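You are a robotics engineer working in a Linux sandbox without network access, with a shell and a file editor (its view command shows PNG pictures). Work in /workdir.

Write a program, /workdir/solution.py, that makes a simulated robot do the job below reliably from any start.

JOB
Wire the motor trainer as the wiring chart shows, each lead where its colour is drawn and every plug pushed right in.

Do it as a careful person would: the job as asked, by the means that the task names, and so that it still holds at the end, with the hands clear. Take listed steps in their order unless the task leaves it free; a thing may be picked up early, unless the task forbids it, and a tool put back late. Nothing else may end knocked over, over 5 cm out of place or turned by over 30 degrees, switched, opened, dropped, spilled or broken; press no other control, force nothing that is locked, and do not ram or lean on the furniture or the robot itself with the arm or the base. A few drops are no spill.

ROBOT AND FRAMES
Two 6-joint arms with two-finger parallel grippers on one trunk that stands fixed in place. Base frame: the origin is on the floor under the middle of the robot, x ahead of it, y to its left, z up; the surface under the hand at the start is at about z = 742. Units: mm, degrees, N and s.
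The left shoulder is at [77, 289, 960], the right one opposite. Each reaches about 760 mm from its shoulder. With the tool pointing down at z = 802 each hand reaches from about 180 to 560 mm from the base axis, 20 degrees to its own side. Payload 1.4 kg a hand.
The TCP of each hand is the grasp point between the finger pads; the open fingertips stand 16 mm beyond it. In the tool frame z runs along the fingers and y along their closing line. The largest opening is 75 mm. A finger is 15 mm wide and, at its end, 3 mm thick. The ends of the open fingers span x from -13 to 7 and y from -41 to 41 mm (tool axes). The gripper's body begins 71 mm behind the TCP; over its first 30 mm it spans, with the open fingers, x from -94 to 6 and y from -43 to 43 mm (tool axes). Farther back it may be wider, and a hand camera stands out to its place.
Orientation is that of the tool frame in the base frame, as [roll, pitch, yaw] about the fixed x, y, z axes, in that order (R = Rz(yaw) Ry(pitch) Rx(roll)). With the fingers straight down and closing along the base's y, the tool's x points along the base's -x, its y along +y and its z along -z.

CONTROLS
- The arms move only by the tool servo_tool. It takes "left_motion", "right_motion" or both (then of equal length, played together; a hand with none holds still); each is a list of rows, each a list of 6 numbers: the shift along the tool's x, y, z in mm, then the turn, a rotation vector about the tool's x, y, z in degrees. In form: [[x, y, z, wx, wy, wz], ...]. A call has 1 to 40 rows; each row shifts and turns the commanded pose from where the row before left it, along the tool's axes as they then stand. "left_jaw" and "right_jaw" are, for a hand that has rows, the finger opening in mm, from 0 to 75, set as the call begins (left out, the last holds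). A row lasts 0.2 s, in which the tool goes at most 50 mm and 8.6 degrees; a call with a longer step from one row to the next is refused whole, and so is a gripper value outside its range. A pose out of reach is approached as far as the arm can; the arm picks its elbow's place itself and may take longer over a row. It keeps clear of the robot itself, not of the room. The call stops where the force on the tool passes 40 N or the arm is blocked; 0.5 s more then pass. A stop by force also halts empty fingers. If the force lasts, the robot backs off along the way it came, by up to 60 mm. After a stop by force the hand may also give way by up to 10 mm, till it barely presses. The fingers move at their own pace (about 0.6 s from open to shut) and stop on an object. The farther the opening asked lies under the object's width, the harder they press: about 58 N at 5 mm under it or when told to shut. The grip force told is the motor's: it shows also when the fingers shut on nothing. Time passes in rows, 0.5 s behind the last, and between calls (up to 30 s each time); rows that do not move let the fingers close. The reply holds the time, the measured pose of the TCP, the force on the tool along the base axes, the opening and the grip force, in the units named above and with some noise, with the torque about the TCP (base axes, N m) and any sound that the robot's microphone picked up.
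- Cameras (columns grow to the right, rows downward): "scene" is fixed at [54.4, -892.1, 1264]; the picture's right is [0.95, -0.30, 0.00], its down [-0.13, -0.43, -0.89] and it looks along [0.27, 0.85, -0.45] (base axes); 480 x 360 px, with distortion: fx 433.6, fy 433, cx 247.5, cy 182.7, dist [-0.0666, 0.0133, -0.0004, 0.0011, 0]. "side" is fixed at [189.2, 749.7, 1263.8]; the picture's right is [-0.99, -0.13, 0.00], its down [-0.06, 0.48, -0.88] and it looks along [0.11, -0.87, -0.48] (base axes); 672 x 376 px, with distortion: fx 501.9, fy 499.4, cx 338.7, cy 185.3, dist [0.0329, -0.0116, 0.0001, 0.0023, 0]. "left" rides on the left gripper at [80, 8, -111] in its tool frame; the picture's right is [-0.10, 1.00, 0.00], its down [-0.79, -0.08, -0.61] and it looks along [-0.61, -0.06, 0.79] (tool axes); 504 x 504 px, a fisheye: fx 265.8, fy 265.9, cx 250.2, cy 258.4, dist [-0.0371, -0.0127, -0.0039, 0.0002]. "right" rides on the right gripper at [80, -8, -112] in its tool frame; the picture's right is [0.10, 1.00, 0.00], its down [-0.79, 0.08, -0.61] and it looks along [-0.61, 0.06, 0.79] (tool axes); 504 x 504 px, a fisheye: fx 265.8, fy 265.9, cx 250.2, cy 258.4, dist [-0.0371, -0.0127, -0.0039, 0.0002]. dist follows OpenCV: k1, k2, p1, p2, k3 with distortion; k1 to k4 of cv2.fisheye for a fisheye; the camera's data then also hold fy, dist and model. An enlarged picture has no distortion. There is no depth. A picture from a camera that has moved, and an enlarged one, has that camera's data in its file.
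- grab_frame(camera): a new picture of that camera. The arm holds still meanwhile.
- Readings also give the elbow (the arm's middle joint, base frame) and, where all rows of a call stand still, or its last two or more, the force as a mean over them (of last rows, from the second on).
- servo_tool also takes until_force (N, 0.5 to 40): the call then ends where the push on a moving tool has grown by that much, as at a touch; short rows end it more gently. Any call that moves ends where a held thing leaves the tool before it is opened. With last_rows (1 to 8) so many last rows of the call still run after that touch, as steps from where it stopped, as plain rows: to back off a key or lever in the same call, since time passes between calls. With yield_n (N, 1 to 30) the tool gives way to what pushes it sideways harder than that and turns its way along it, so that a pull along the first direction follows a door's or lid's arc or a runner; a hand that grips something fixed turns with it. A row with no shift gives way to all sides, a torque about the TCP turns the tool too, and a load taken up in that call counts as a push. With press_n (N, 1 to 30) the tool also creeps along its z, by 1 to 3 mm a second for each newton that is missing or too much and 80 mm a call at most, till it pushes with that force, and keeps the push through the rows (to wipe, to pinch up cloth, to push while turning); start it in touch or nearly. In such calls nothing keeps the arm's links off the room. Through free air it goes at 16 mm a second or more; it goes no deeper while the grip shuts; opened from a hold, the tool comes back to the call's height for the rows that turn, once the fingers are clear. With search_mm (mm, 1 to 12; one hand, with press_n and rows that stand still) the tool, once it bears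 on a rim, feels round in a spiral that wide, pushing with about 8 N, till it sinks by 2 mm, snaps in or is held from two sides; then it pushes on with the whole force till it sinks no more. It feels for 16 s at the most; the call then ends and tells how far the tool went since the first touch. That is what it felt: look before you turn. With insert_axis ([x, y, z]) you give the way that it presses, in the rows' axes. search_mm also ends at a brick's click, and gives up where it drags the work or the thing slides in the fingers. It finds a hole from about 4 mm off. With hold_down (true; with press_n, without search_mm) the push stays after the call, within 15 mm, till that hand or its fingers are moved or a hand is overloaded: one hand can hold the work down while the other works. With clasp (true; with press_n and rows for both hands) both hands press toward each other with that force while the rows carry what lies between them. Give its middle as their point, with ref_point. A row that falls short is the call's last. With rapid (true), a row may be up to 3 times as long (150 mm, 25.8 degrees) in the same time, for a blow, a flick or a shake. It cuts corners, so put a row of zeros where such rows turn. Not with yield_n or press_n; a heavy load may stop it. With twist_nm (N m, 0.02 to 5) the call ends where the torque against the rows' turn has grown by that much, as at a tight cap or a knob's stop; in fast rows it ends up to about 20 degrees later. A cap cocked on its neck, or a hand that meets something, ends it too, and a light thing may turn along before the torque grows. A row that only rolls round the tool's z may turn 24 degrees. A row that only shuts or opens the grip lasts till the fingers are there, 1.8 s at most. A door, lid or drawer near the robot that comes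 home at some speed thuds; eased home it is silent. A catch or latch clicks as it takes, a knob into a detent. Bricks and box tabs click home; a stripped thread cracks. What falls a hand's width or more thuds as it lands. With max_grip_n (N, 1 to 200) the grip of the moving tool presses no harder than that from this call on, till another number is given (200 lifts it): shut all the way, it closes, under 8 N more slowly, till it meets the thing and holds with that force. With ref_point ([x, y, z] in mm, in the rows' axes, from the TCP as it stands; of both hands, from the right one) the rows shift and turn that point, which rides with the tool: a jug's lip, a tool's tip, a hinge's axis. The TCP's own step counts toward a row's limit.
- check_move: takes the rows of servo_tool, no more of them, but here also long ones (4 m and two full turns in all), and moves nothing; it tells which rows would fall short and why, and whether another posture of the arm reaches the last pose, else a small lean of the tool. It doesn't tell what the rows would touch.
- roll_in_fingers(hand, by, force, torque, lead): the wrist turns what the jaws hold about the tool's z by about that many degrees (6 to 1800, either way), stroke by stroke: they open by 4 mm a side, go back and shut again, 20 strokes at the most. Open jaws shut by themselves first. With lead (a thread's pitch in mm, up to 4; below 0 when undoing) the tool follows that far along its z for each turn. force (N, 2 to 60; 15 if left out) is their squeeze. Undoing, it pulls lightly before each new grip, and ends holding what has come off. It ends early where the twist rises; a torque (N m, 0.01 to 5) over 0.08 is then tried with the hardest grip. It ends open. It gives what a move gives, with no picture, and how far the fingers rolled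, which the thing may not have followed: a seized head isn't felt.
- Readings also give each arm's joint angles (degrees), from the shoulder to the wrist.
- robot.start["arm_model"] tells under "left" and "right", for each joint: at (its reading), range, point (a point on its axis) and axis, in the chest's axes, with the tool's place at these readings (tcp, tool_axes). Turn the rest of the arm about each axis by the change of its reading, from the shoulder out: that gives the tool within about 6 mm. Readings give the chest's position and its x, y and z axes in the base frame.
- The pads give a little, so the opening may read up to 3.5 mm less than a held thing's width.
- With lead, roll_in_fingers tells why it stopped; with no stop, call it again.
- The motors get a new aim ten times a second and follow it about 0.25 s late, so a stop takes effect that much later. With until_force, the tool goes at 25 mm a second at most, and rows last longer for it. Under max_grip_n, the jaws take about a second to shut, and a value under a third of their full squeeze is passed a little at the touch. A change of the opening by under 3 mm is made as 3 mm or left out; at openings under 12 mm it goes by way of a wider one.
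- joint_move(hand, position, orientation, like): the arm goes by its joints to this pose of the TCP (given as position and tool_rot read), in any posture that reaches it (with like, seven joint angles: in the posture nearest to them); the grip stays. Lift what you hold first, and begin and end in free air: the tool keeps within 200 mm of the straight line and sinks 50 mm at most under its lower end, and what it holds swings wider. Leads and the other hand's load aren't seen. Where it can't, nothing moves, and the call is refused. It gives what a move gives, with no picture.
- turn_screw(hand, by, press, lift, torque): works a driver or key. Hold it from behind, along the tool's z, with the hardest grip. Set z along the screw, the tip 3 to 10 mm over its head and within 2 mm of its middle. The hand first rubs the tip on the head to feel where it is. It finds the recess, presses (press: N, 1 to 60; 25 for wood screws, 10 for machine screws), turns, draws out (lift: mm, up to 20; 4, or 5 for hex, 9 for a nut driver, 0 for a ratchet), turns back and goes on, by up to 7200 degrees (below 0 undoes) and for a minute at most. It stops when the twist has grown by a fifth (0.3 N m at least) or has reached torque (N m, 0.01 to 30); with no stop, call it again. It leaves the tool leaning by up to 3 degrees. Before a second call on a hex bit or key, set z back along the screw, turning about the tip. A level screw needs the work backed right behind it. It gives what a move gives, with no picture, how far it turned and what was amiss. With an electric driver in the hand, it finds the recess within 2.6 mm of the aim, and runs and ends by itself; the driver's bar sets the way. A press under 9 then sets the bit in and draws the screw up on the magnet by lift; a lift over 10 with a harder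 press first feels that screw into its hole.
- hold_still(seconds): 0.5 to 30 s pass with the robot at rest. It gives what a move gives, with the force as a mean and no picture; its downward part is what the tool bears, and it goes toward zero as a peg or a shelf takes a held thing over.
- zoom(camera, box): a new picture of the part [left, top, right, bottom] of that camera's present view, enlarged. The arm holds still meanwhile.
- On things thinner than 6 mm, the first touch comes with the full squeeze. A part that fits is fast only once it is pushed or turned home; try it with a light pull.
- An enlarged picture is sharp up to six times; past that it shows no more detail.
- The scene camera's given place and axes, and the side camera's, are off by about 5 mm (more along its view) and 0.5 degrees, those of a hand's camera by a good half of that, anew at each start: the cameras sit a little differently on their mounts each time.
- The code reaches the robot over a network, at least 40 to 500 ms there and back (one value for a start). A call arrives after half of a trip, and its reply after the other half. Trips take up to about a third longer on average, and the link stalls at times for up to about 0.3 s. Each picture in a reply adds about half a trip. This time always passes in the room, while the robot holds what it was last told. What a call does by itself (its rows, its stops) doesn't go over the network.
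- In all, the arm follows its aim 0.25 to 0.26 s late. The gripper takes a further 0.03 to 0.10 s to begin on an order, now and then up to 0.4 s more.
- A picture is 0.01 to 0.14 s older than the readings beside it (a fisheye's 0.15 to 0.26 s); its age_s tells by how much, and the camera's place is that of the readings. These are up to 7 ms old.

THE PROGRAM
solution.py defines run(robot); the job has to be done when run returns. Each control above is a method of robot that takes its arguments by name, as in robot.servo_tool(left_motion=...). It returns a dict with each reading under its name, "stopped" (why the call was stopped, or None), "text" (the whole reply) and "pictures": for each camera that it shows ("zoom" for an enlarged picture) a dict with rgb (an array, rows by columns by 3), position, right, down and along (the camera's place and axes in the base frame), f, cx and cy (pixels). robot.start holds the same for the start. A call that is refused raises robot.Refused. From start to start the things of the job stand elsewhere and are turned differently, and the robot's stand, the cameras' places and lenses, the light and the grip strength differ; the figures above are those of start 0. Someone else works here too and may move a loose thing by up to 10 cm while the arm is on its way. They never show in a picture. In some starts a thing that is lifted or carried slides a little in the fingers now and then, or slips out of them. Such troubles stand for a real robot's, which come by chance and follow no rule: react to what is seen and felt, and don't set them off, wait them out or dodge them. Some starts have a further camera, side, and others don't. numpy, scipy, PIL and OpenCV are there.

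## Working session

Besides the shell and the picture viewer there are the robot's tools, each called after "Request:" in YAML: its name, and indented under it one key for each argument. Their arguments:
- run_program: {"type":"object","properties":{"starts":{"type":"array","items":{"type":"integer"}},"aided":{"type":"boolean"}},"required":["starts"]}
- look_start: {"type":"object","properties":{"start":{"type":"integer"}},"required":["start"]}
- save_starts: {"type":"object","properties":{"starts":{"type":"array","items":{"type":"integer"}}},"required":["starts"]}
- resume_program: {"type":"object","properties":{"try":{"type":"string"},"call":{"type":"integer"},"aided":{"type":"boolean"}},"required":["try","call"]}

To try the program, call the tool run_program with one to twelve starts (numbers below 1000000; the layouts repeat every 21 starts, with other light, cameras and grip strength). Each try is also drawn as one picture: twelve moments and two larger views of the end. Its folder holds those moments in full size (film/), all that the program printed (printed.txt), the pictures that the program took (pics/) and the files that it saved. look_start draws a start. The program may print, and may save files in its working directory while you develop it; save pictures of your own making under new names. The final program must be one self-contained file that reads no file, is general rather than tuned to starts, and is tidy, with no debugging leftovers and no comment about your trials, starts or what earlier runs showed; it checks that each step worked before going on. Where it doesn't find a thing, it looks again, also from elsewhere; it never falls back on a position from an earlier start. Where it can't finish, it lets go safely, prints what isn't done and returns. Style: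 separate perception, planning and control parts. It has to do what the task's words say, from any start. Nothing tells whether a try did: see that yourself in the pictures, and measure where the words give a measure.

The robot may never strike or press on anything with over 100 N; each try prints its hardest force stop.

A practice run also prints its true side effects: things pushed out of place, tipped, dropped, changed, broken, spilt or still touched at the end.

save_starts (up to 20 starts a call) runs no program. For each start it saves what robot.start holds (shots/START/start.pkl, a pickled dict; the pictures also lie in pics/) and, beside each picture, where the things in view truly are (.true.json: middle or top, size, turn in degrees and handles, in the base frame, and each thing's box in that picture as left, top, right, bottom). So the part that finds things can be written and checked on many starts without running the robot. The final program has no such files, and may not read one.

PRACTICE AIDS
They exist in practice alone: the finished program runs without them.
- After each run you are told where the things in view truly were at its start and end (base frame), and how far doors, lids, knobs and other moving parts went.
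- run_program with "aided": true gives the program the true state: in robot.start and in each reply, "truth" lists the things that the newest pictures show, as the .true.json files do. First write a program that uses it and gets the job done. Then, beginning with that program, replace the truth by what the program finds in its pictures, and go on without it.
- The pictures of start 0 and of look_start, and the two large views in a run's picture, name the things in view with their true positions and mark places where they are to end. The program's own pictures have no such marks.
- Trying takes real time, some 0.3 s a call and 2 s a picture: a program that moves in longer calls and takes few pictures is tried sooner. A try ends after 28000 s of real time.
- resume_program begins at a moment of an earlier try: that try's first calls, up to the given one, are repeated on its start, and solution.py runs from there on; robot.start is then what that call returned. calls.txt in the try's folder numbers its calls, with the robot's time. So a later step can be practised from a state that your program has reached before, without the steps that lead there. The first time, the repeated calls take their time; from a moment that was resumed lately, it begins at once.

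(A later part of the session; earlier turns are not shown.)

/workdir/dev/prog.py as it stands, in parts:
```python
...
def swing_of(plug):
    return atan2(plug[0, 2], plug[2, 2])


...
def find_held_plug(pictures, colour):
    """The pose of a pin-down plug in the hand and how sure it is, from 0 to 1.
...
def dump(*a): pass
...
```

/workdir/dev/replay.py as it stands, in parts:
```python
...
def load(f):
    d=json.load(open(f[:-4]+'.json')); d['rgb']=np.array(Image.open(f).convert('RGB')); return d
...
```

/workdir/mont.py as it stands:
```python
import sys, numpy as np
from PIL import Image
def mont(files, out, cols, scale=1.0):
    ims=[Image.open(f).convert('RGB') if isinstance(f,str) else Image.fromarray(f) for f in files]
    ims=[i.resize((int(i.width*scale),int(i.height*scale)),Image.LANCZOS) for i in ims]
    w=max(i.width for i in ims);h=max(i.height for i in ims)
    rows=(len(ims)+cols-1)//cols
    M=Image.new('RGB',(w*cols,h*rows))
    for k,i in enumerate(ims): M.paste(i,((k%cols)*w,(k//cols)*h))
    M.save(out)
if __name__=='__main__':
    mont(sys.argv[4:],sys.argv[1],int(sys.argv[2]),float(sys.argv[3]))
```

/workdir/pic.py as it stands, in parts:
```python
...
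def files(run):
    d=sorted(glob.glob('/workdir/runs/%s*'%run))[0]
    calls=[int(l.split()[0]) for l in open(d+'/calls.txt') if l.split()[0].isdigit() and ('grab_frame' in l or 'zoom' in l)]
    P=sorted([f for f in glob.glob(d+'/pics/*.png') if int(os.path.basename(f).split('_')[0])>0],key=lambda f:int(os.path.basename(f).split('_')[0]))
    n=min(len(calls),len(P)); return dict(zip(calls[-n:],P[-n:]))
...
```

```bash
cd /workdir && ./lg 032_start121 195 256 | grep -vE "ends| held|scan|frees|grey" | cut -c1-220; ls runs/032_start121/fits | awk -F_ '$1>=195 && $1<=255' | tr '\n' ' '; cat pic.py | head -30
```

```text
 195 rise 1 black 0.13 0.9 1.0
 195 SEATED black 1 snap True rise 0.13 True [('T', 0.0)]
 195 == plug black t=288 {0: 'red', 4: 'red', 1: 'black'}
 198 pitches [(-3, 0.62), (14, 0.24), (28, 0.66), (42, 0.9)]
 198 plugs black [(([442., 155., 761.]), 62, 42)]
 198 grasp left [441.7 155.4 761.2] jaw 28.0 swing -18.22 cost 1.0 facing 62.16
 201 hover [-1.8 1.4 -0. -0.3 0. 0. ] 0.29 0.23
 204 hover [-3. 1.4 -0.7 3. -2.5 0. ] 0.76 0.58
 205 desc 8 [-1.8 0.1 8.3]
 206 desc 3 [1.4 -0.7 4.4]
 207 desc -2 [1.7 -1.2 6. ]
 208 down [1.3 0.2 0.2] [0.2 0.4 2.6]
 210 shut [-1. 1.7 -5. ] 0.2 51.3
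 210 SETBACK the plug isn't between the fingers
 212 == plug black t=312 {0: 'red', 4: 'red', 1: 'black'}
 215 plugs black []
 218 pitches [(-1, 0.38), (14, 0.48), (26, 0.53), (34, 0.57)]
 222 FREE black [(([456., 186., 761.]), 64, 43, 0.93), (([455., 186., 764.]), 60, 48, 0.91), (([455., 186., 765.]), 63, 45, 0.76)]
 222 plugs black [(([455., 186., 765.]), 63, 45)]
 222 grasp left [455. 186.2 765.3] jaw 28.0 swing -15.11 cost 1.0 facing 63.24
 225 hover [-1.1 0.4 -1.4 1.5 -3. 0. ] 0.83 0.51
 226 desc 8 [2. 0.9 9.8]
 227 desc 3 [0.5 -0.2 5.2]
 228 desc -2 [0.8 0.9 4.3]
 229 down [-1.5 -0.7 -2. ] [0.1 0.6 0.3]
 231 shut [-2.4 0.4 -3.7] 0.6 49.8
 231 SETBACK the plug isn't between the fingers
 233 == plug black t=346 {0: 'red', 4: 'red', 1: 'black'}
 236 pitches [(0, 0.53), (12, 0.38), (32, 0.86), (40, 0.91)]
 236 plugs black [(([474., 219., 760.]), 68, 40)]
 236 grasp left [474.4 219.2 759.6] jaw 28.0 swing -19.93 cost 1.0 facing 67.53
 239 hover [-4.3 1.7 -2.2 1.9 0.5 0. ] 0.78 0.34
 240 desc 8 [0.5 -1.6 9.5]
 241 desc 3 [0.8 -1.3 4.3]
 242 desc -2 [0.9 -1.3 5.8]
 243 down [-0.9 -0.3 -1.8] [-1.7 0.7 1. ]
 245 shut [-1.6 1.9 -4. ] 0.0 0.0
 245 SETBACK the plug isn't between the fingers
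 247 == plug black t=372 {0: 'red', 4: 'red', 1: 'black'}
 250 pitches [(3, 0.75), (14, 0.76), (20, 0.52), (36, 0.52)]
 253 FREE black [(([479., 224., 744.]), 62, 13, 0.86), (([477., 218., 746.]), 64, 10, 0.83), (([476., 224., 752.]), 61, 15, 0.56)]
 253 plugs black [(([476., 224., 752.]), 61, 15)]
 253 grasp left [475.9 223.9 751.9] jaw 33.51 swing -44.74 cost 2.57 facing 46.49
 256 hover [0.6 0.3 0.5 -1.7 -2.8 -0. ] 0.64 0.99
0195_0.jpg 0198_0.jpg 0198_1.jpg 0198_2.jpg 0198_3.jpg 0201_0.jpg 0204_0.jpg 0215_0.jpg 0215_1.jpg 0215_2.jpg 0215_3.jpg 0215_4.jpg 0215_5.jpg 0218_0.jpg 0218_1.jpg 0218_2.jpg 0218_3.jpg 0219_0.jpg 0219_1.jpg 0219_10.jpg 0219_11.jpg 0219_2.jpg 0219_3.jpg 0219_4.jpg 0219_5.jpg 0219_6.jpg 0219_7.jpg 0219_8.jpg 0219_9.jpg 0222_0.jpg 0222_1.jpg 0222_2.jpg 0222_3.jpg 0222_4.jpg 0222_5.jpg 0222_6.jpg 0222_7.jpg 0225_0.jpg 0236_0.jpg 0236_1.jpg 0236_2.jpg 0236_3.jpg 0239_0.jpg 0250_0.jpg 0250_1.jpg 0250_2.jpg 0250_3.jpg 0250_4.jpg 0250_5.jpg 0250_6.jpg 0250_7.jpg 0250_8.jpg 0250_9.jpg 0253_0.jpg 0253_1.jpg 0253_2.jpg 0253_3.jpg 0253_4.jpg 0253_5.jpg 0253_6.jpg 0253_7.jpg import sys,glob,os
from mont import mont
def files(run):
    d=sorted(glob.glob('/workdir/runs/%s*'%run))[0]
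    calls=[int(l.split()[0]) for l in open(d+'/calls.txt') if l.split()[0].isdigit() and ('grab_frame' in l or 'zoom' in l)]
    P=sorted([f for f in glob.glob(d+'/pics/*.png') if int(os.path.basename(f).split('_')[0])>0],key=lambda f:int(os.path.basename(f).split('_')[0]))
    n=min(len(calls),len(P)); return dict(zip(calls[-n:],P[-n:]))
if __name__=='__main__':
    F=files(sys.argv[1]); from PIL import Image; import numpy as np
    ims=[]
    for c in sys.argv[4:]:
        k=max(x for x in F if x<=int(c)); im=Image.open(F[k]).convert('RGB'); s=int(sys.argv[3]); ims.append(np.array(im.resize((s,s*im.height//im.width),Image.LANCZOS)))
    mont(ims,'/workdir/v/a.png',int(sys.argv[2]))
```

```bash
cd /workdir && python3 pic.py 032_start121 4 380 198 201 204 218 225 236 239 250
```

```text
(no output)
```

View /workdir/v/a.png

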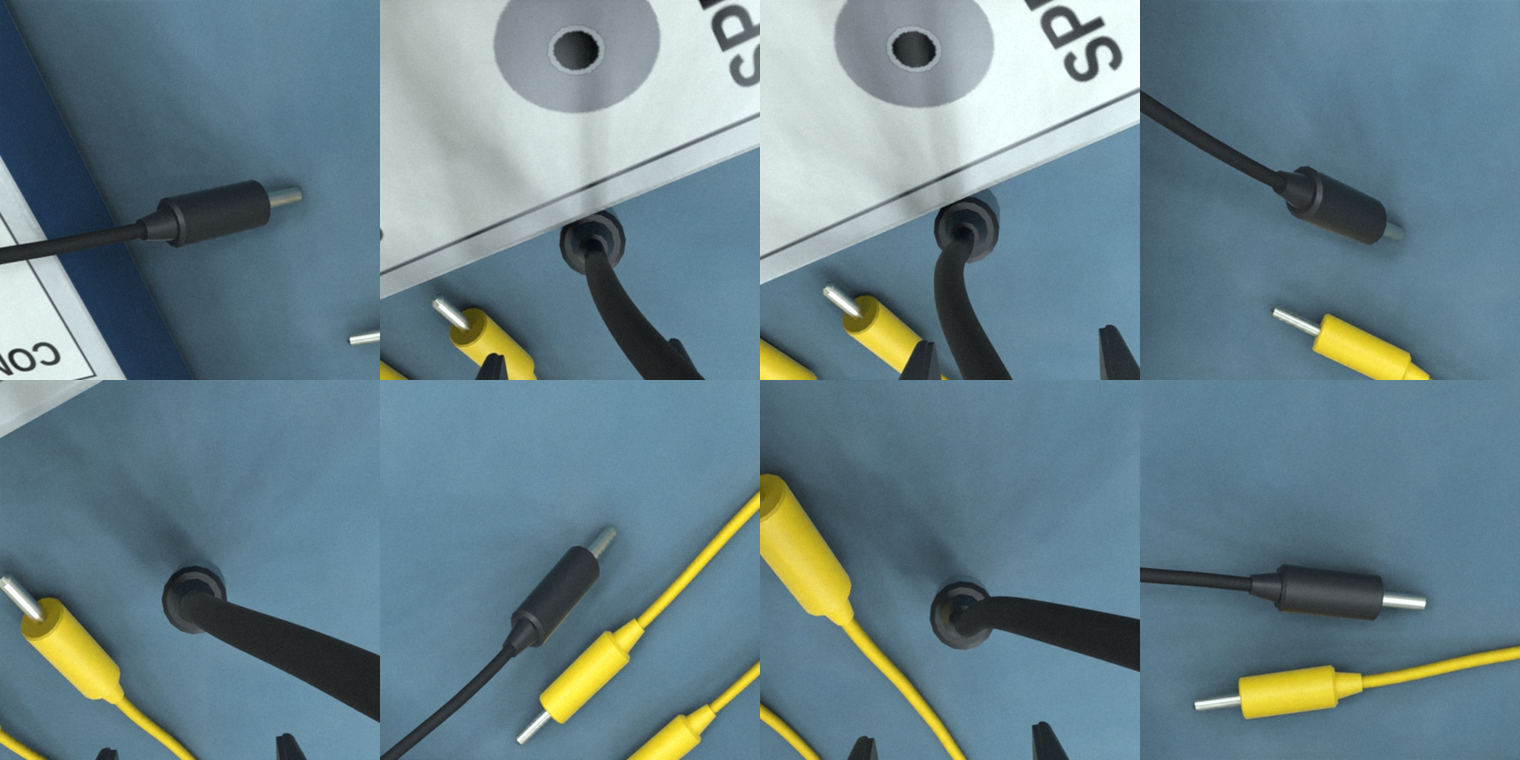

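```bash
cd /workdir && cat > hp <<'EOF'
#!/usr/bin/env python3
# hp COLS SIZE run:call ... : zoom pictures at or before calls
import sys,numpy as np,cv2
from PIL import Image
from pic import files
from mont import mont
ims=[];C={}
for a in sys.argv[3:]:
    r,c=a.split(':'); r=r if '_' in r else r
    F=C.setdefault(r,files(r)); k=max(x for x in F if x<=int(c)); im=Image.open(F[k]).convert('RGB'); s=int(sys.argv[2])
    im=np.array(im.resize((s,s*im.height//im.width),Image.LANCZOS)); cv2.putText(im,a.split('start')[-1],(4,16),0,0.5,(255,0,255),1); ims.append(im)
mont(ims,'/workdir/v/a.png',int(sys.argv[1]))
EOF
chmod +x hp; for s in 107:400:440 111:412:450 116:487:522 120:547:610 122:374:400 123:158:190; do IFS=: read a b c <<< $s; echo "## $a"; ./lg 032_start$a $b $c | grep -E "holds|PIVOT|push|grasp" | cut -c1-170; done
```

```text
## 107
 403 grasp right [307.2 -167.5 750.7] jaw 28.0 swing 73.35 cost 2.7 facing 31.01
 413 PIVOT 73.35 to 24 [174.4 -33.8 43.1]
 417 push 1.5 lag 4.47 [-3.4 -1.7 3.4 0.4 0. 0.3] [-1.2 -3.3 -0.8]
 418 push 2.3 lag 3.1 [-2.2 -1.4 2.6 0.5 0.1 0.2] [0.3 -2.8 0. ]
 419 push 2.86 lag 2.28 [-1.8 -1.5 1.6 0.4 0.2 0.2] [0.9 -3.3 1.4]
 420 push 3.27 lag 3.17 [-2.5 -1.3 2. 0.2 -0.9 0.1] [3.9 0.5 -0.4]
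 421 push 3.84 lag 1.81 [-1.4 -1.5 1.4 0.2 -0.6 0. ] [2.1 -2.6 -0.9]
 422 push 4.17 lag 3.09 [-2.6 -1.4 2.4 0.6 -0.9 -0. ] [2.8 -2.2 0.3]
 423 push 4.5 lag 2.63 [-2.2 -1.7 2. 0.4 -0.7 -0.1] [1.1 -4.2 0.9]
 424 push 4.5 lag 3.75 [-3.5 -1.7 1.7 0.3 -1. 0.1] [1.4 -3.6 0.1]
 425 push 4.5 lag 3.75 [-3.5 -1.7 1.7 0.3 -1. 0.1] [1.6 -3.5 0.3]
 426 push 4.5 lag 3.65 [-3.4 -1.7 1.7 0.3 -1. 0.1] [2. -3.8 0.7]
 431 holds 1.31 for 29.84 facing -0.62 [-5.5 -1.9 -2. ] sure 0.38369998
 434 holds 52.22 for 29.84 facing 29.36 [5.8 -2.1 -1.9] sure 0.6570532
 437 holds 52.29 for 29.84 facing 109.39 [5.7 -2. -1.8] sure 0.6571483
## 111
 418 grasp right [359.3 -208.2 748.8] jaw 28.0 swing 94.44 cost 4.6 facing -30.81
 428 PIVOT 94.44 to 20 [173.2 -27.4 42.9]
 432 push 1.5 lag 1.54 [-1.6 -3.7 0.4 0.7 -0.3 -0.3] [-0.7 -2.9 -0.1]
 433 push 1.78 lag 0.58 [0.4 -4.6 1.7 1.1 -1.1 -0.6] [-2.1 -3. 0.9]
 434 push 1.88 lag 1.93 [-1.2 -4.3 2.6 1.3 -1.3 -0.2] [1.8 -0.7 -0.4]
 435 push 2.23 lag 2.96 [-2.8 -5. 2.2 1.1 -1.7 0.2] [-2.9 -3.1 0.2]
 440 holds 34.99 for 24.73 facing 1.7 [1.7 -0.2 -5.6] sure 0.60176206
 443 holds 41.6 for 24.73 facing 31.67 [3.7 -0.3 -5.5] sure 0.6865948
 446 holds 63.09 for 24.73 facing -28.31 [9.2 -0.5 -4.5] sure 0.60783726
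## 116
 490 grasp right [371.9 -184. 751.2] jaw 28.0 swing 73.43 cost 2.7 facing 31.11
 500 PIVOT 73.43 to 32 [172.7 -74.1 43.3]
 504 push 1.5 lag 7.89 [-7.8 -1.3 1.7 0.2 -0.6 0.7] [-0.6 -2.6 -0.1]
 505 push 2.92 lag 4.23 [-4.9 -1.1 -0.8 0.3 -0.3 0.7] [-0.7 -2.9 0.1]
 506 push 3.68 lag 1.14 [-2.8 -1.3 -3.4 0.2 -0. 0.4] [2.9 -1.2 0.3]
 507 push 3.89 lag -0.36 [-0.4 -2.4 -2.5 0.2 -0.4 0.4] [1.9 -2.2 -0.2]
 508 push 3.82 lag -0.09 [-0.3 -2.4 -1.8 0.4 -0.3 0.3] [1.3 -1.3 -0.2]
 509 push 3.81 lag 0.11 [-0.3 -2.5 -1.5 0.5 -0.3 0.2] [1.9 -1.4 0.1]
 514 holds 39.93 for 32.18 facing 3.92 [-1.4 -0.4 -1.5] sure 0.54589385
 517 holds 43.09 for 32.18 facing 33.91 [3. -0.5 -3.2] sure 0.6569023
 520 holds 42.14 for 32.18 facing 103.93 [0.9 -0.3 -2.4] sure 0.66628957
## 120
 550 grasp right [253.5 -198.5 752.6] jaw 33.64 swing 82.09 cost 4.71 facing 41.2
 560 PIVOT 82.09 to 16 [174. -67.1 42.7]
 564 push 1.5 lag 0.79 [-0.2 -4.9 1.2 0.7 -0.1 -0.4] [-0.5 -4. 0.1]
 565 push 1.64 lag 1.29 [-0.7 -5.6 1.6 1. -0.9 -0.5] [-0.6 -1.5 -1.2]
 566 push 1.87 lag 2.51 [-2.1 -6.8 2.3 1.6 -1.1 -0.2] [-1.2 -1.6 0. ]
 567 push 2.33 lag 2.34 [-2.1 -7.6 0.2 1.5 -1.3 0.2] [-0.5 -1.9 0.8]
 572 holds -6.44 for 19.75 facing 151.57 [-1.8 -1.4 -3.6] sure 0.5085229
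 575 holds -7.04 for 19.75 facing 11.57 [-1.2 -1.6 -3.3] sure 0.45
 575 PIVOT -45.0 to 16 [179.2 -60. 41.6]
 579 push 1.5 lag -8.49 [-8. -2.9 -0.7 0.8 -2. 0.1] [-0.2 -0.1 -0.9]
 580 push 0.0 lag -0.83 [-1.1 1.1 -1. -0.1 0.4 0. ] [1.4 2.7 -1. ]
 581 push 0.0 lag 0.18 [-0.3 1.1 -0.7 -0.2 0.7 0.3] [1.5 0.3 -0.2]
 582 push 0.03 lag -0.43 [-0.7 1.6 -0. -0.2 0.3 0.2] [0.6 0.8 0.9]
 587 holds 43.24 for 16.69 facing 141.56 [6.8 -1.1 1.5] sure 0.46442306
 590 holds -15.49 for 16.69 facing 11.55 [-4.8 -0.6 -0.6] sure 0.5082945
 590 PIVOT -45.0 to 16 [179.2 -60. 41.6]
 594 push 1.5 lag -8.33 [-7.9 -1.9 -0.7 0.5 -2. -0. ] [-0.8 -1. 0.3]
 595 push 0.0 lag -0.25 [-0.4 2. -0.1 -0.3 0.6 0. ] [1. 1.3 -0.4]
 596 push 0.0 lag 0.77 [0.3 2.1 -0.9 -0.2 0.6 0.1] [2.8 1.1 0.1]
 597 push 0.14 lag -0.54 [-1.5 1.2 -0.9 -0.2 0.4 0.1] [0.5 0.5 -0.2]
 602 holds 41.39 for 16.86 facing 141.55 [3.5 -0.6 2.6] sure 0.49275342
 605 holds 10.32 for 16.86 facing 11.55 [2.2 -0.9 -1.2] sure 0.3935502
 608 holds 0.41 for 16.86 facing -18.45 [0.5 -0.7 -2.2] sure 0.52969474
## 122
 377 grasp right [340.6 -148.9 751.9] jaw 33.58 swing 78.29 cost 4.38 facing 27.46
 387 PIVOT 78.29 to 20 [175.9 -70. 42.9]
 391 push 1.5 lag 1.76 [-0.6 1.5 3.2 0.5 0.5 0.1] [0.7 -2. -0.4]
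 392 push 1.82 lag 1.9 [-0.9 2. 3.8 0. -0.6 -0.2] [2.4 -0.5 0. ]
 393 push 2.16 lag 1.54 [-1.3 1.8 1.9 0.2 -0.4 -0.1] [3.5 -0.8 -1.1]
 394 push 2.44 lag 2.13 [-2.1 2. 0.9 0.2 -0.6 0.1] [1.5 -1.4 -0.4]
 399 holds -14.52 for 23.41 facing 21.01 [-3.7 -1.6 -2.8] sure 0.46
## 123
 167 grasp left [398.8 142.4 762.6] jaw 34.7 swing 80.45 cost 5.54 facing 4.53
 178 PIVOT 80.45 to 28 [-173.6 -73.9 43.2]
 182 push 1.5 lag 2.32 [-2.3 1.8 0.5 -0.3 -0.3 -0.1] [-1.7 3.8 0. ]
 183 push 1.92 lag 2.24 [-1.9 1. 0.6 -0.4 -1.4 -0. ] [1.9 1. -0.1]
 184 push 2.32 lag 1.99 [-1.7 1.4 0.7 -0.3 -1.1 -0.1] [2.3 1.9 0.7]
 185 push 2.68 lag 0.18 [-0. 1.5 -0.3 -0.4 -0.8 -0. ] [3. 1.8 0.5]
 190 holds 35.54 for 28.29 facing 39.58 [3.2 0.2 -1.4] sure 0.36457515
```

```bash
cd /workdir && ./hp 6 260 032_start107:{431,434,437} 032_start111:{440,443,446} 032_start116:{514,517,520} 032_start120:{572,575,587,590,602,605} 032_start122:{399,402,414} 032_start123:{190,193,205,208} 032_start116:{760,763}
```

```text
(no output)
```

View /workdir/v/a.png

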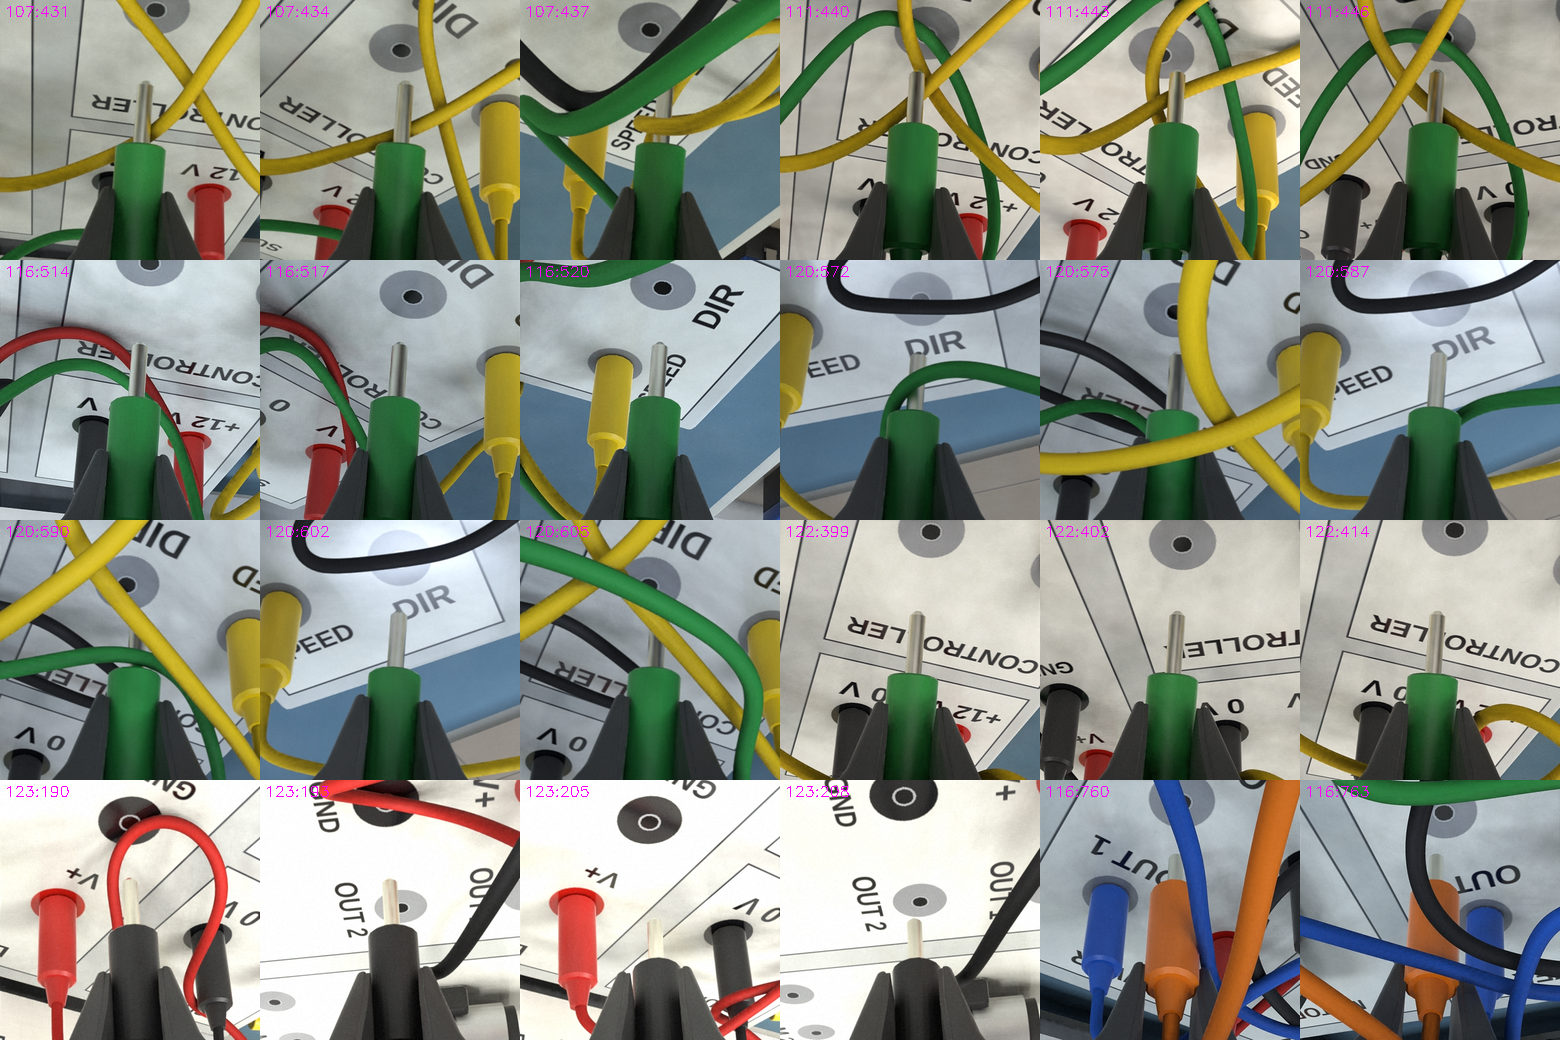

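```bash
cd /workdir && cat > dev/t40.py <<'EOF'
import glob,re,sys,numpy as np
N=lambda s:[float(x) for x in re.findall(r'-?\d+\.?\d*',s)]
rows=[]
for d in sorted(glob.glob('/workdir/runs/%s*'%sys.argv[1])):
    g=None
    for l in open(d+'/log.txt'):
        l=re.sub(r'\s+',' ',l.replace('array','')).strip(); w=l.split()
        if len(w)<2 or not w[0].isdigit(): continue
        if w[1]=='plugs': pl=N(l.split('plugs')[1])
        if w[1]=='grasp':
            n=N(l.split('grasp')[1]); P=min([pl[i:i+5] for i in range(0,len(pl),5)],key=lambda q:abs(q[0]-n[0])+abs(q[1]-n[1]))
            g=dict(id='%s@%s'%(d.split('start')[1],w[0]),sw=n[4],p=P[4],h=[],push=[],np=0)
        if g is None: continue
        if w[1]=='hover': g['hov']=N(l.split('hover')[1])
        if w[1]=='down': g['down']=N(l.split('down')[1])
        if w[1]=='shut': g['shut']=N(l.split('shut')[1])
        if w[1]=='PIVOT':
            g['np']+=1
            if g['np']==1: g['to']=N(l.split('PIVOT')[1])[1]; rows.append(g)
        if w[1]=='push' and g['np']==1: g['push'].append(N(l.split('push')[1])[:2])
        if w[1]=='holds' and g['np']==1: g['h'].append(N(l.split('holds')[1]))
for back in (0,1):
    R=[g for g in rows if (g['sw']>0)==back and g['h']]
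    H=np.array([[*max(g['h'],key=lambda h:h[-1]),g['to']] for g in R]); ok=H[:,6]>0.75
    print(back,len(R),'sure',ok.mean().round(2),'swing-to',(H[ok,0]-H[ok,7]).mean().round(1),(H[ok,0]-H[ok,7]).std().round(1),'pinch',H[ok,3:6].mean(0).round(1),H[ok,3:6].std(0).round(1))
for g in rows:
    if g['sw']>0 and g['h']:
        h=max(g['h'],key=lambda h:h[-1]); print(g['id'],'sw%d p%d'%(g['sw'],g['p']),'hov',g['hov'][:3],g['hov'][6],'dn',g['down'][:3],'sh',g['shut'][:4],'lag',g['push'][0][1],g['push'][-1],'to',g['to'],'h',round(h[0]),h[3],h[5],round(h[6],2))
EOF
python3 dev/t40.py 032 | cut -c1-200
```

```text
0 101 sure 0.95 swing-to -3.3 5.9 pinch [-3.3 -0.2 -8.3] [2.  0.6 3.6]
1 33 sure 0.79 swing-to 5.5 4.7 pinch [ 3.2 -0.1 -5.8] [2.  0.5 1.7]
107@76 sw82 p8 hov [-1.4, 1.3, 0.5] 0.79 dn [-0.1, -0.5, -2.2] sh [-1.1, -0.1, -3.9, 10.9] lag 5.63 [2.15, 0.14] to 20.0 h 22 2.3 -4.6 0.97
107@403 sw73 p17 hov [-1.8, -1.1, -0.2] 0.92 dn [-1.2, -0.9, 4.8] sh [-5.5, -1.0, 1.8, 10.9] lag 4.47 [4.5, 3.65] to 24.0 h 52 5.7 -1.8 0.66
107@478 sw80 p10 hov [1.2, 1.5, 0.6] 0.73 dn [-0.7, -0.9, -1.9] sh [-0.1, -0.4, -2.1, 10.9] lag 3.9 [1.9, 1.41] to 24.0 h 33 3.3 -9.2 0.76
108@94 sw76 p14 hov [-1.1, 3.1, -0.7] 0.96 dn [-0.6, -0.1, -2.9] sh [-0.5, -0.2, -3.5, 11.2] lag 3.59 [2.11, -1.26] to 20.0 h 25 3.4 -4.4 0.96
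108@206 sw90 p13 hov [-0.7, 1.5, -2.1] 0.8 dn [-0.8, 0.1, -1.9] sh [0.9, -2.1, -2.9, 10.8] lag 3.79 [2.38, 2.3] to 16.0 h 25 -1.3 -5.4 1.0
108@382 sw79 p11 hov [-1.0, 0.2, -1.4] 0.81 dn [0.2, 0.0, -1.4] sh [-1.2, -0.0, -3.2, 11.2] lag 2.7 [3.23, -2.43] to 16.0 h 22 4.0 -4.6 0.81
111@74 sw79 p11 hov [-2.4, 1.0, 0.3] 0.81 dn [0.1, -0.0, -2.3] sh [-0.4, -0.5, -3.6, 10.9] lag 3.09 [1.66, -0.31] to 20.0 h 24 3.7 -6.5 0.94
111@418 sw94 p-4 hov [-3.4, 0.4, 1.7] 0.88 dn [-0.3, 0.2, -2.0] sh [-1.4, 0.1, -3.6, 11.2] lag 1.54 [2.23, 2.96] to 20.0 h 42 3.7 -5.5 0.69
116@112 sw93 p-4 hov [-0.3, -0.2, 0.1] 0.91 dn [-0.2, -0.8, -3.3] sh [-1.3, -0.4, -4.7, 11.2] lag 5.79 [3.47, -11.54] to 32.0 h 22 6.1 -6.1 0.87
116@145 sw90 p-6 hov [-1.3, 0.4, -0.5] 0.89 dn [1.5, 0.4, -0.9] sh [2.7, -1.3, -1.0, 11.4] lag 11.22 [1.48, 0.35] to 32.0 h 34 2.6 -8.0 0.86
116@388 sw95 p3 hov [-0.6, 2.0, -1.0] 0.91 dn [-0.9, 1.3, -0.9] sh [4.1, -0.3, -2.5, 11.2] lag 9.11 [0.74, 0.5] to 20.0 h 27 6.4 -7.5 0.85
116@490 sw73 p17 hov [-0.3, -0.9, -1.6] 0.9 dn [1.1, -1.2, 3.2] sh [-1.0, -1.5, -3.9, 11.2] lag 7.89 [3.81, 0.11] to 32.0 h 42 0.9 -2.4 0.67
119@88 sw93 p9 hov [-0.2, -0.4, 0.8] 0.77 dn [-0.0, 0.2, -2.1] sh [-1.2, -0.9, -3.4, 10.9] lag 6.22 [0.47, 0.2] to 20.0 h 32 6.2 -6.4 0.85
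119@200 sw81 p15 hov [-1.3, 0.5, 0.5] 0.78 dn [0.2, -0.3, -2.1] sh [-0.1, -0.9, -3.5, 10.9] lag 4.45 [3.01, -1.57] to 20.0 h 25 2.1 -3.3 0.9
119@384 sw92 p10 hov [-3.7, 0.3, 0.8] 0.9 dn [0.5, 0.3, -1.1] sh [-0.5, -0.2, -2.6, 10.9] lag 0.71 [1.82, 1.17] to 20.0 h 34 4.4 -7.3 0.9
120@77 sw78 p12 hov [2.1, 1.1, -0.8] 0.74 dn [0.5, -0.0, -2.5] sh [-1.0, 0.5, -3.9, 11.2] lag 5.17 [0.86, 1.13] to 20.0 h 28 4.8 -5.5 0.79
120@550 sw82 p8 hov [-0.2, -1.1, 0.4] 0.8 dn [-4.2, 0.1, -0.2] sh [-12.8, 4.0, -2.7, 11.2] lag 0.79 [2.33, 2.34] to 16.0 h -6 -1.8 -3.6 0.51
121@79 sw77 p13 hov [0.2, 1.8, 0.2] 0.95 dn [-0.2, -0.4, -1.0] sh [-1.3, 0.4, -2.7, 11.0] lag 0.32 [0.58, 1.26] to 24.0 h 28 1.8 -2.8 0.97
121@474 sw77 p12 hov [0.8, 0.6, 1.8] 0.91 dn [0.4, -0.5, -0.8] sh [-0.2, -2.0, -2.9, 11.0] lag 2.92 [2.6, -0.71] to 12.0 h 20 2.1 -4.7 1.0
121@574 sw82 p19 hov [-0.4, 1.9, 1.8] 0.92 dn [0.3, -0.1, -1.5] sh [-1.5, 0.1, -3.6, 11.0] lag 4.57 [2.22, -1.82] to 20.0 h 28 1.1 -3.1 0.99
122@75 sw74 p16 hov [-2.5, 1.2, 0.2] 0.99 dn [-0.2, 0.1, -2.1] sh [-0.9, -0.5, -3.7, 11.2] lag 10.53 [0.0, 1.07] to 20.0 h 29 5.6 -6.9 1.0
122@163 sw73 p17 hov [-2.5, -0.0, -0.0] 0.95 dn [-0.3, 0.1, -1.8] sh [-1.6, 0.4, -4.5, 11.2] lag 6.07 [3.99, -3.13] to 12.0 h 16 2.7 -3.5 0.91
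122@377 sw78 p11 hov [-0.8, 1.7, 0.4] 0.95 dn [-0.3, 0.3, -2.0] sh [-0.2, -3.0, 1.7, 11.2] lag 1.76 [2.44, 2.13] to 20.0 h -27 -7.3 -1.0 0.54
122@508 sw78 p11 hov [-0.7, 0.1, -0.5] 0.71 dn [0.8, 0.0, -1.5] sh [-0.8, 0.6, -3.9, 11.2] lag 9.87 [1.94, 1.95] to 20.0 h 32 1.3 -4.6 0.95
123@77 sw82 p8 hov [-1.1, -0.3, -0.1] 0.77 dn [1.1, -0.0, -2.9] sh [0.0, -0.5, -3.8, 11.0] lag 2.98 [1.22, -0.71] to 32.0 h 32 2.6 -6.2 0.99
123@167 sw80 p40 hov [0.2, 0.4, -1.3] 0.9 dn [0.5, -0.3, -1.4] sh [1.4, -0.4, 1.4, 11.0] lag 2.32 [2.68, 0.18] to 28.0 h -11 -6.3 0.0 0.52
123@405 sw76 p2 hov [0.5, -0.6, 1.4] 0.75 dn [-0.9, -1.7, -1.7] sh [0.6, -0.9, -1.9, 10.8] lag -1.86 [0.24, 0.35] to 20.0 h 22 5.1 -8.8 1.0
123@504 sw74 p15 hov [-0.3, -1.2, -0.2] 0.78 dn [-0.8, 0.4, -1.8] sh [0.2, 0.7, -1.8, 11.0] lag 1.82 [2.24, 0.28] to 28.0 h 38 0.7 -5.2 0.96
124@79 sw78 p0 hov [-2.3, 0.6, 2.8] 0.91 dn [0.3, 0.4, -2.9] sh [-1.2, -0.6, -4.1, 11.2] lag 4.16 [0.65, 0.05] to 20.0 h 25 4.8 -5.9 0.99
124@170 sw89 p1 hov [-2.0, 1.6, -2.6] 0.82 dn [0.9, -0.5, -2.2] sh [-0.0, -1.3, -3.0, 10.8] lag 5.07 [1.02, 0.22] to 20.0 h 23 4.0 -8.2 1.0
125@85 sw85 p-1 hov [0.6, -1.5, 0.8] 0.91 dn [2.0, -1.9, 0.9] sh [0.5, -1.1, -1.7, 11.0] lag -0.45 [0.22, 1.13] to 28.0 h 30 -0.9 -5.7 0.96
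125@373 sw66 p24 hov [1.8, -1.2, 0.4] 0.95 dn [-1.3, -0.7, 0.5] sh [-2.8, -0.7, -2.8, 11.0] lag 4.97 [3.11, 0.6] to 12.0 h 26 4.6 -3.0 0.72
125@518 sw83 p1 hov [-1.8, -2.0, 1.8] 0.91 dn [-1.5, 0.6, -2.4] sh [0.4, 1.2, -2.7, 11.0] lag 2.07 [0.69, -1.03] to 20.0 h 23 3.5 -7.2 1.0
```

```bash
cd /workdir && ./lg 032_start122 399 402 | grep -E "ends|held" | cut -c1-200; ./lg 032_start123 190 208 | grep -E "ends|held" | cut -c1-200; ls runs/032_start122/fits | grep -E "^0399" | tr '\n' ' '; python3 mont.py v/a.png 4 0.75 runs/032_start122/fits/0399_{0,1,2,3,4,5}.jpg runs/032_start123/fits/0193_{0,2}.jpg; cat dev/u.py; sed -n 1,200p dev/harness.py
```

```text
 399 ends -5.25 tip [(-13.7, 0.46), (-27.8, 0.65)] best -13.75 [0.5 0.2]
 399 ends -13.76 tip [(-14.0, 0.48), (-14.8, 0.29)] best -14.51 [0.4 0.3]
 399 held -14.52 [-2.9 -0.4 45.7] [-3.7 -1.6 -2.8] 0.46
 402 ends -3.75 tip [(-15.8, 0.47), (-27.8, 0.77)] best -27.76 [0.1 0.8]
 402 ends -27.75 tip [(-30.7, 0.12), (-27.2, 0.75)] best -27.25 [0.1 0.8]
 402 held -27.25 [-6.1 0.4 43.8] [-7.3 -0.1 -1. ] 0.6
 190 ends 22.3 tip [(34.8, 0.56), (7.8, 0.18)] best 34.8 [0.6 0. ]
 190 ends 34.81 tip [(35.6, 0.55), (31.8, 0.0)] best 35.56 [0.5 0. ]
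 190 held 35.54 [18.2 -1.1 40.3] [3.2 0.2 -1.4] 0.88
 193 ends 6.94 tip [(-10.6, 0.68), (11.9, 0.27)] best -10.56 [0.7 0.1]
 193 ends -10.56 tip [(-10.8, 0.68), (-13.6, 0.16)] best -10.81 [0.7 0.1]
 193 held -10.81 [2.4 -0.9 43.6] [-6.3 -0. 0. ] 0.59
 205 ends -29.69 tip [(-13.7, 0.6), (-31.7, 0.98)] best -31.69 [0.1 1. ]
 205 ends -31.69 tip [(-34.4, 0.11), (-31.7, 0.99)] best -31.44 [0. 1.]
 205 held -31.44 [-15.6 0.9 46.3] [-2.9 -0.4 -7.5] 0.63
 208 ends -29.52 tip [(-14.0, 0.62), (-31.5, 0.99)] best -31.52 [0. 1.]
 208 ends -31.52 tip [(-34.5, 0.15), (-31.5, 0.99)] best -31.52 [0.1 1. ]
 208 held -31.51 [-15.7 1. 46.1] [-2.8 -0.5 -7.4] 0.68
0399.pkl 0399_0.jpg 0399_1.jpg 0399_2.jpg 0399_3.jpg 0399_4.jpg 0399_5.jpg import sys,pickle,glob,json,os
sys.path.insert(0,'/workdir/dev'); sys.path.insert(0,'/workdir')
from prog import *
import prog
from mont import mont
from PIL import Image
np.set_printoptions(precision=2,suppress=True,linewidth=170)
def loadD(f):
    c,D=pickle.load(open(f,'rb'))
    for p in D.values(): p.rgb=p.rgb.astype(np.float32)
    return c,D
def u8(a): return np.clip(np.nan_to_num(a),0,255).astype(np.uint8)
def ck(run,n):
    import harness
    u=pickle.Unpickler(open(glob.glob('/workdir/runs/%s*/ck/%04d.pkl'%(run,n))[0],'rb')); u.persistent_load=lambda i:None; return u.load()
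import re,sys,pickle,json,os,traceback,time,glob
sys.path.insert(0,'/workdir/dev'); sys.path.insert(0,'/workdir')
import prog
from prog import *
from PIL import Image
np.set_printoptions(precision=1,suppress=True,linewidth=220,legacy='1.25')
class Wrap:
    def __init__(s,rb,n=0): s.rb=rb; s.n=n; s.start=rb.start; s.Refused=rb.Refused; s.last=rb.start; s.truth=None
    def __getattr__(s,k):
        def f(**kw):
            r=getattr(s.rb,k)(**kw); s.n+=1
            if 'clock' in r: s.last=r
            if r.get('truth'): s.truth=r['truth']
            for l in r.get('text','').split('\n'):
                if k not in ('grab_frame','zoom') and l.strip() and not re.match(r'(stop|clock|(left|right)[_ ](position|tool_rot|force|moment|finger|joint|elbow|mean)|chest |head pan|heard)',l): prog.note('TEXT',l[:300])
            if r.get('heard') and 'snap' not in str(r['heard']): prog.note('HEARD',r['heard'])
            return r
        return f
class Pk(pickle.Pickler):
    def persistent_id(s,o): return 'R' if isinstance(o,Wrap) else None
def go(robot,resume=None,then=None,limit=None,setbacks=7):
    R=Wrap(robot); f=open('log.txt','w'); os.makedirs('fits',exist_ok=True); os.makedirs('ck',exist_ok=True); cnt=[0]; last={}
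    def note(*a): print('%4d'%R.n,*[round(float(x),2) if isinstance(x,float) else x for x in a],file=f,flush=True)
    def show(kind,*a):
        if kind!='fit': return
        pics,plug,edges,found=a; p=pics[0]; im=np.clip(p.rgb,0,255).astype(np.uint8).copy(); pts=edges[0][0]
        for u,ok in zip(p.project(apply(plug,pts)),found): cv2.circle(im,tuple(np.int32(u*16)),14,(0,255,255) if ok else (255,0,255),-1,8,4)
        k=last[R.n]=last.get(R.n,-1)+1; Image.fromarray(im).save('fits/%04d_%d.jpg'%(R.n,k),quality=88)
        if k==0:
            q=copy.copy(p); q.rgb=p.rgb.astype(np.uint8); pickle.dump((q,plug),open('fits/%04d.pkl'%R.n,'wb'))
    ctx={}
    def dump(tag,p,*a):
        q=copy.copy(p); q.rgb=p.rgb.astype(np.uint8); c=dict(ctx); cal=c.pop('calibration',None)
        pickle.dump(dict(c,tag=tag,pic=q,a=a,panel=cal and cal.panel,truth=R.truth),open('fits/d%04d_%s.pkl'%(R.n,tag),'wb'))
    prog.dump=dump; prog.context=lambda **k:ctx.update(k)
    class Done(Exception): pass
    def checkpoint(job,tag,*a):
        note('==',tag,*a,'t=%.0f'%R.last['clock'],dict(job.room.plugged)); Pk(open('ck/%04d.pkl'%R.n,'wb')).dump(job)
        if tag=='plug':
            cnt[0]+=1
            if limit and cnt[0]>limit: raise Done
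    def setback(job,e):
        note('SETBACK',e)
        if not isinstance(e,Setback): traceback.print_exc(file=f)
        ctx['n']=ctx.get('n',0)+1
        if ctx['n']>setbacks: raise Done
    prog.setback=setback
    def true_rise(p):
        t=R.truth or []; t=t.get('things',[]) if isinstance(t,dict) else t
        return [('T',x['centre'][2]-803) for x in t if 'plug' in x.get('name','') and 'centre' in x and norm(np.array(x['centre'][:2])-p[:2])<15]
    prog.true_rise=true_rise
    prog.note,prog.show,prog.checkpoint=note,show,checkpoint; t0=time.time()
    try:
        if resume:
            u=pickle.Unpickler(open(resume,'rb')); u.persistent_load=lambda i:R; job=u.load(); R.n=int(os.path.basename(resume)[:4])
            then(job,R) if then else (job.wire(),[job.attempt(h.park) for h in job.hands.values()],note('GIVEUP',job.undone()))
        else: prog.run(R)
    except Done: pass
    except Exception: traceback.print_exc(file=f); print('ERR')
    note('END real %.0f cpu %.0f'%(time.time()-t0,time.process_time())); f.flush()
```

View /workdir/v/a.png

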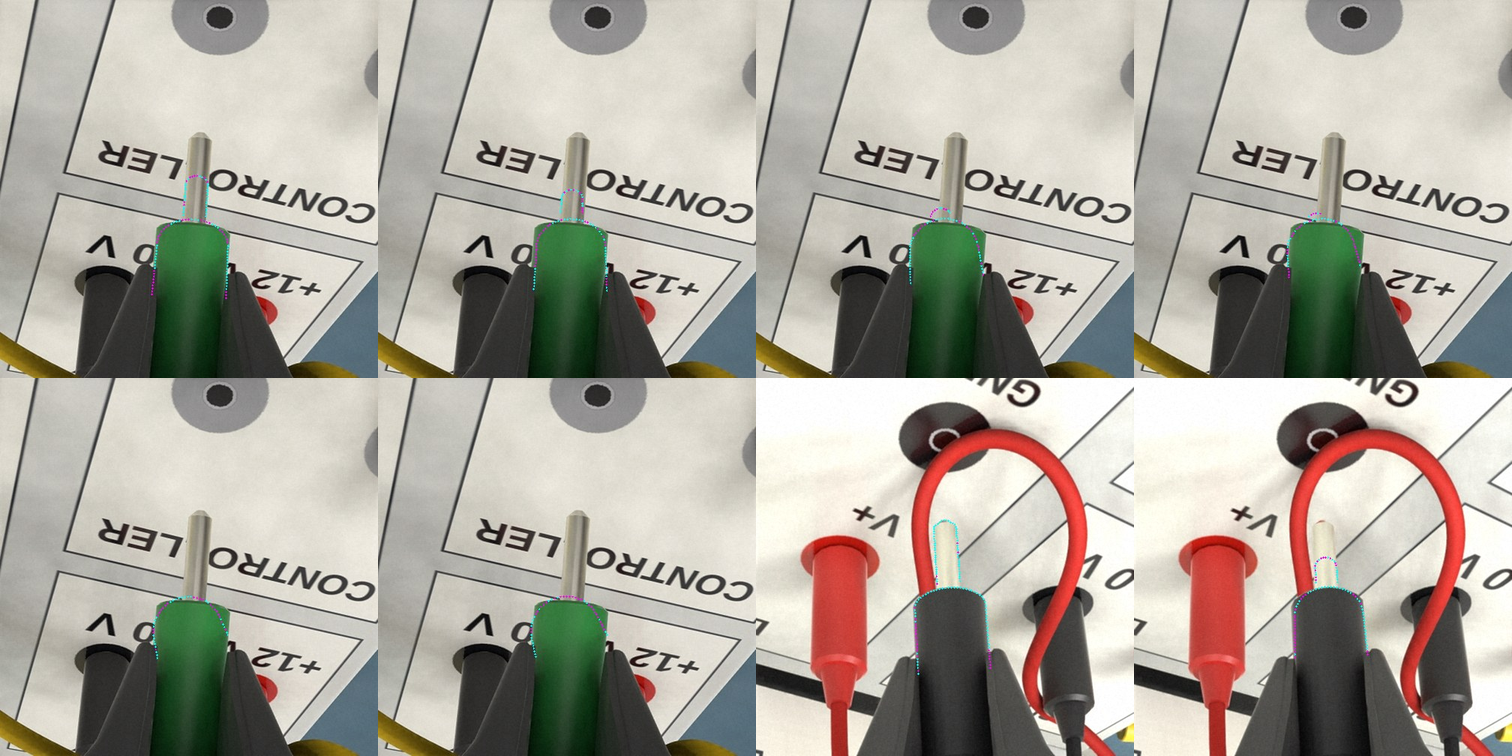

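```bash
cd /workdir && cp -r src src_032 && cp dev/prog.py dev/prog032.py && ls runs/03[0-2]*/fits/d*_held.pkl runs/026*/fits/d*_held.pkl | wc -l; cat > dev/t41.py <<'EOF'
from u import *
import prog032,time
from multiprocessing import Pool
def one(f):
    D=pickle.load(open(f,'rb')); p=D['pic']; p.rgb=p.rgb.astype(np.float32)
    t=time.time()
    M=prog032 if sys.argv[1]=='old' else prog
    plug,sure=M.find_held_plug([p],D['colour'])
    return f,(plug,sure,time.time()-t,swing_of(D['a'][1]))
if __name__=='__main__':
    cv2.setNumThreads(1)
    F=sorted(glob.glob('/workdir/runs/032*/fits/d*_held.pkl')+glob.glob('/workdir/runs/026*/fits/d*_held.pkl'))
    with Pool(2) as P: R=dict(P.map(one,F,4))
    pickle.dump(R,open('/workdir/dev/held_%s.pkl'%sys.argv[1],'wb'))
    print(len(R),np.mean([r[2] for r in R.values()]))
EOF
cd dev && time OMP_NUM_THREADS=1 python3 t41.py old
```

```text
316multiprocessing.pool.RemoteTraceback: 
"""
Traceback (most recent call last):
  File "/workdir/dev/t41.py", line 8, in one
    plug,sure=M.find_held_plug([p],D['colour'])
              ~~~~~~~~~~~~~~~~^^^^^^^^^^^^^^^^^
  File "/workdir/dev/prog032.py", line 903, in find_held_plug
    fit = fit_plug(pictures, plugs[best], colour, [3, 1, 3, 2, 0.2], rear=2, reaches=(0.8, 0.5, 0.4))
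  File "/workdir/dev/prog032.py", line 750, in fit_plug
    edges = [plug_edges(picture, expected @ step_pose(np.r_[x, 0]), colour, reach, rear)
             ~~~~~~~~~~^^^^^^^^^^^^^^^^^^^^^^^^^^^^^^^^^^^^^^^^^^^^^^^^^^^^^^^^^^^^^^^^^
  File "/workdir/dev/prog032.py", line 716, in plug_edges
    profile = np.nan_to_num(sample(smooth, pixels[:, None] + across[:, None] * normals[:, None]))
                            ~~~~~~^^^^^^^^^^^^^^^^^^^^^^^^^^^^^^^^^^^^^^^^^^^^^^^^^^^^^^^^^^^^^^
  File "/workdir/dev/prog032.py", line 280, in sample
    values = cv2.remap(image, grid, None, cv2.INTER_LINEAR, borderValue=[np.nan] * 4)
cv2.error: OpenCV(4.12.0) /io/opencv/modules/imgproc/src/imgwarp.cpp:1703: error: (-215:Assertion failed) !_map1.empty() in function 'remap'

"""

The above exception was the direct cause of the following exception:

Traceback (most recent call last):
  File "/workdir/dev/t41.py", line 13, in <module>
    with Pool(2) as P: R=dict(P.map(one,F,4))
                              ~~~~~^^^^^^^^^
cv2.error: OpenCV(4.12.0) /io/opencv/modules/imgproc/src/imgwarp.cpp:1703: error: (-215:Assertion failed) !_map1.empty() in function 'remap'


real	0m55.571s
user	1m43.983s
sys	0m3.496s
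```

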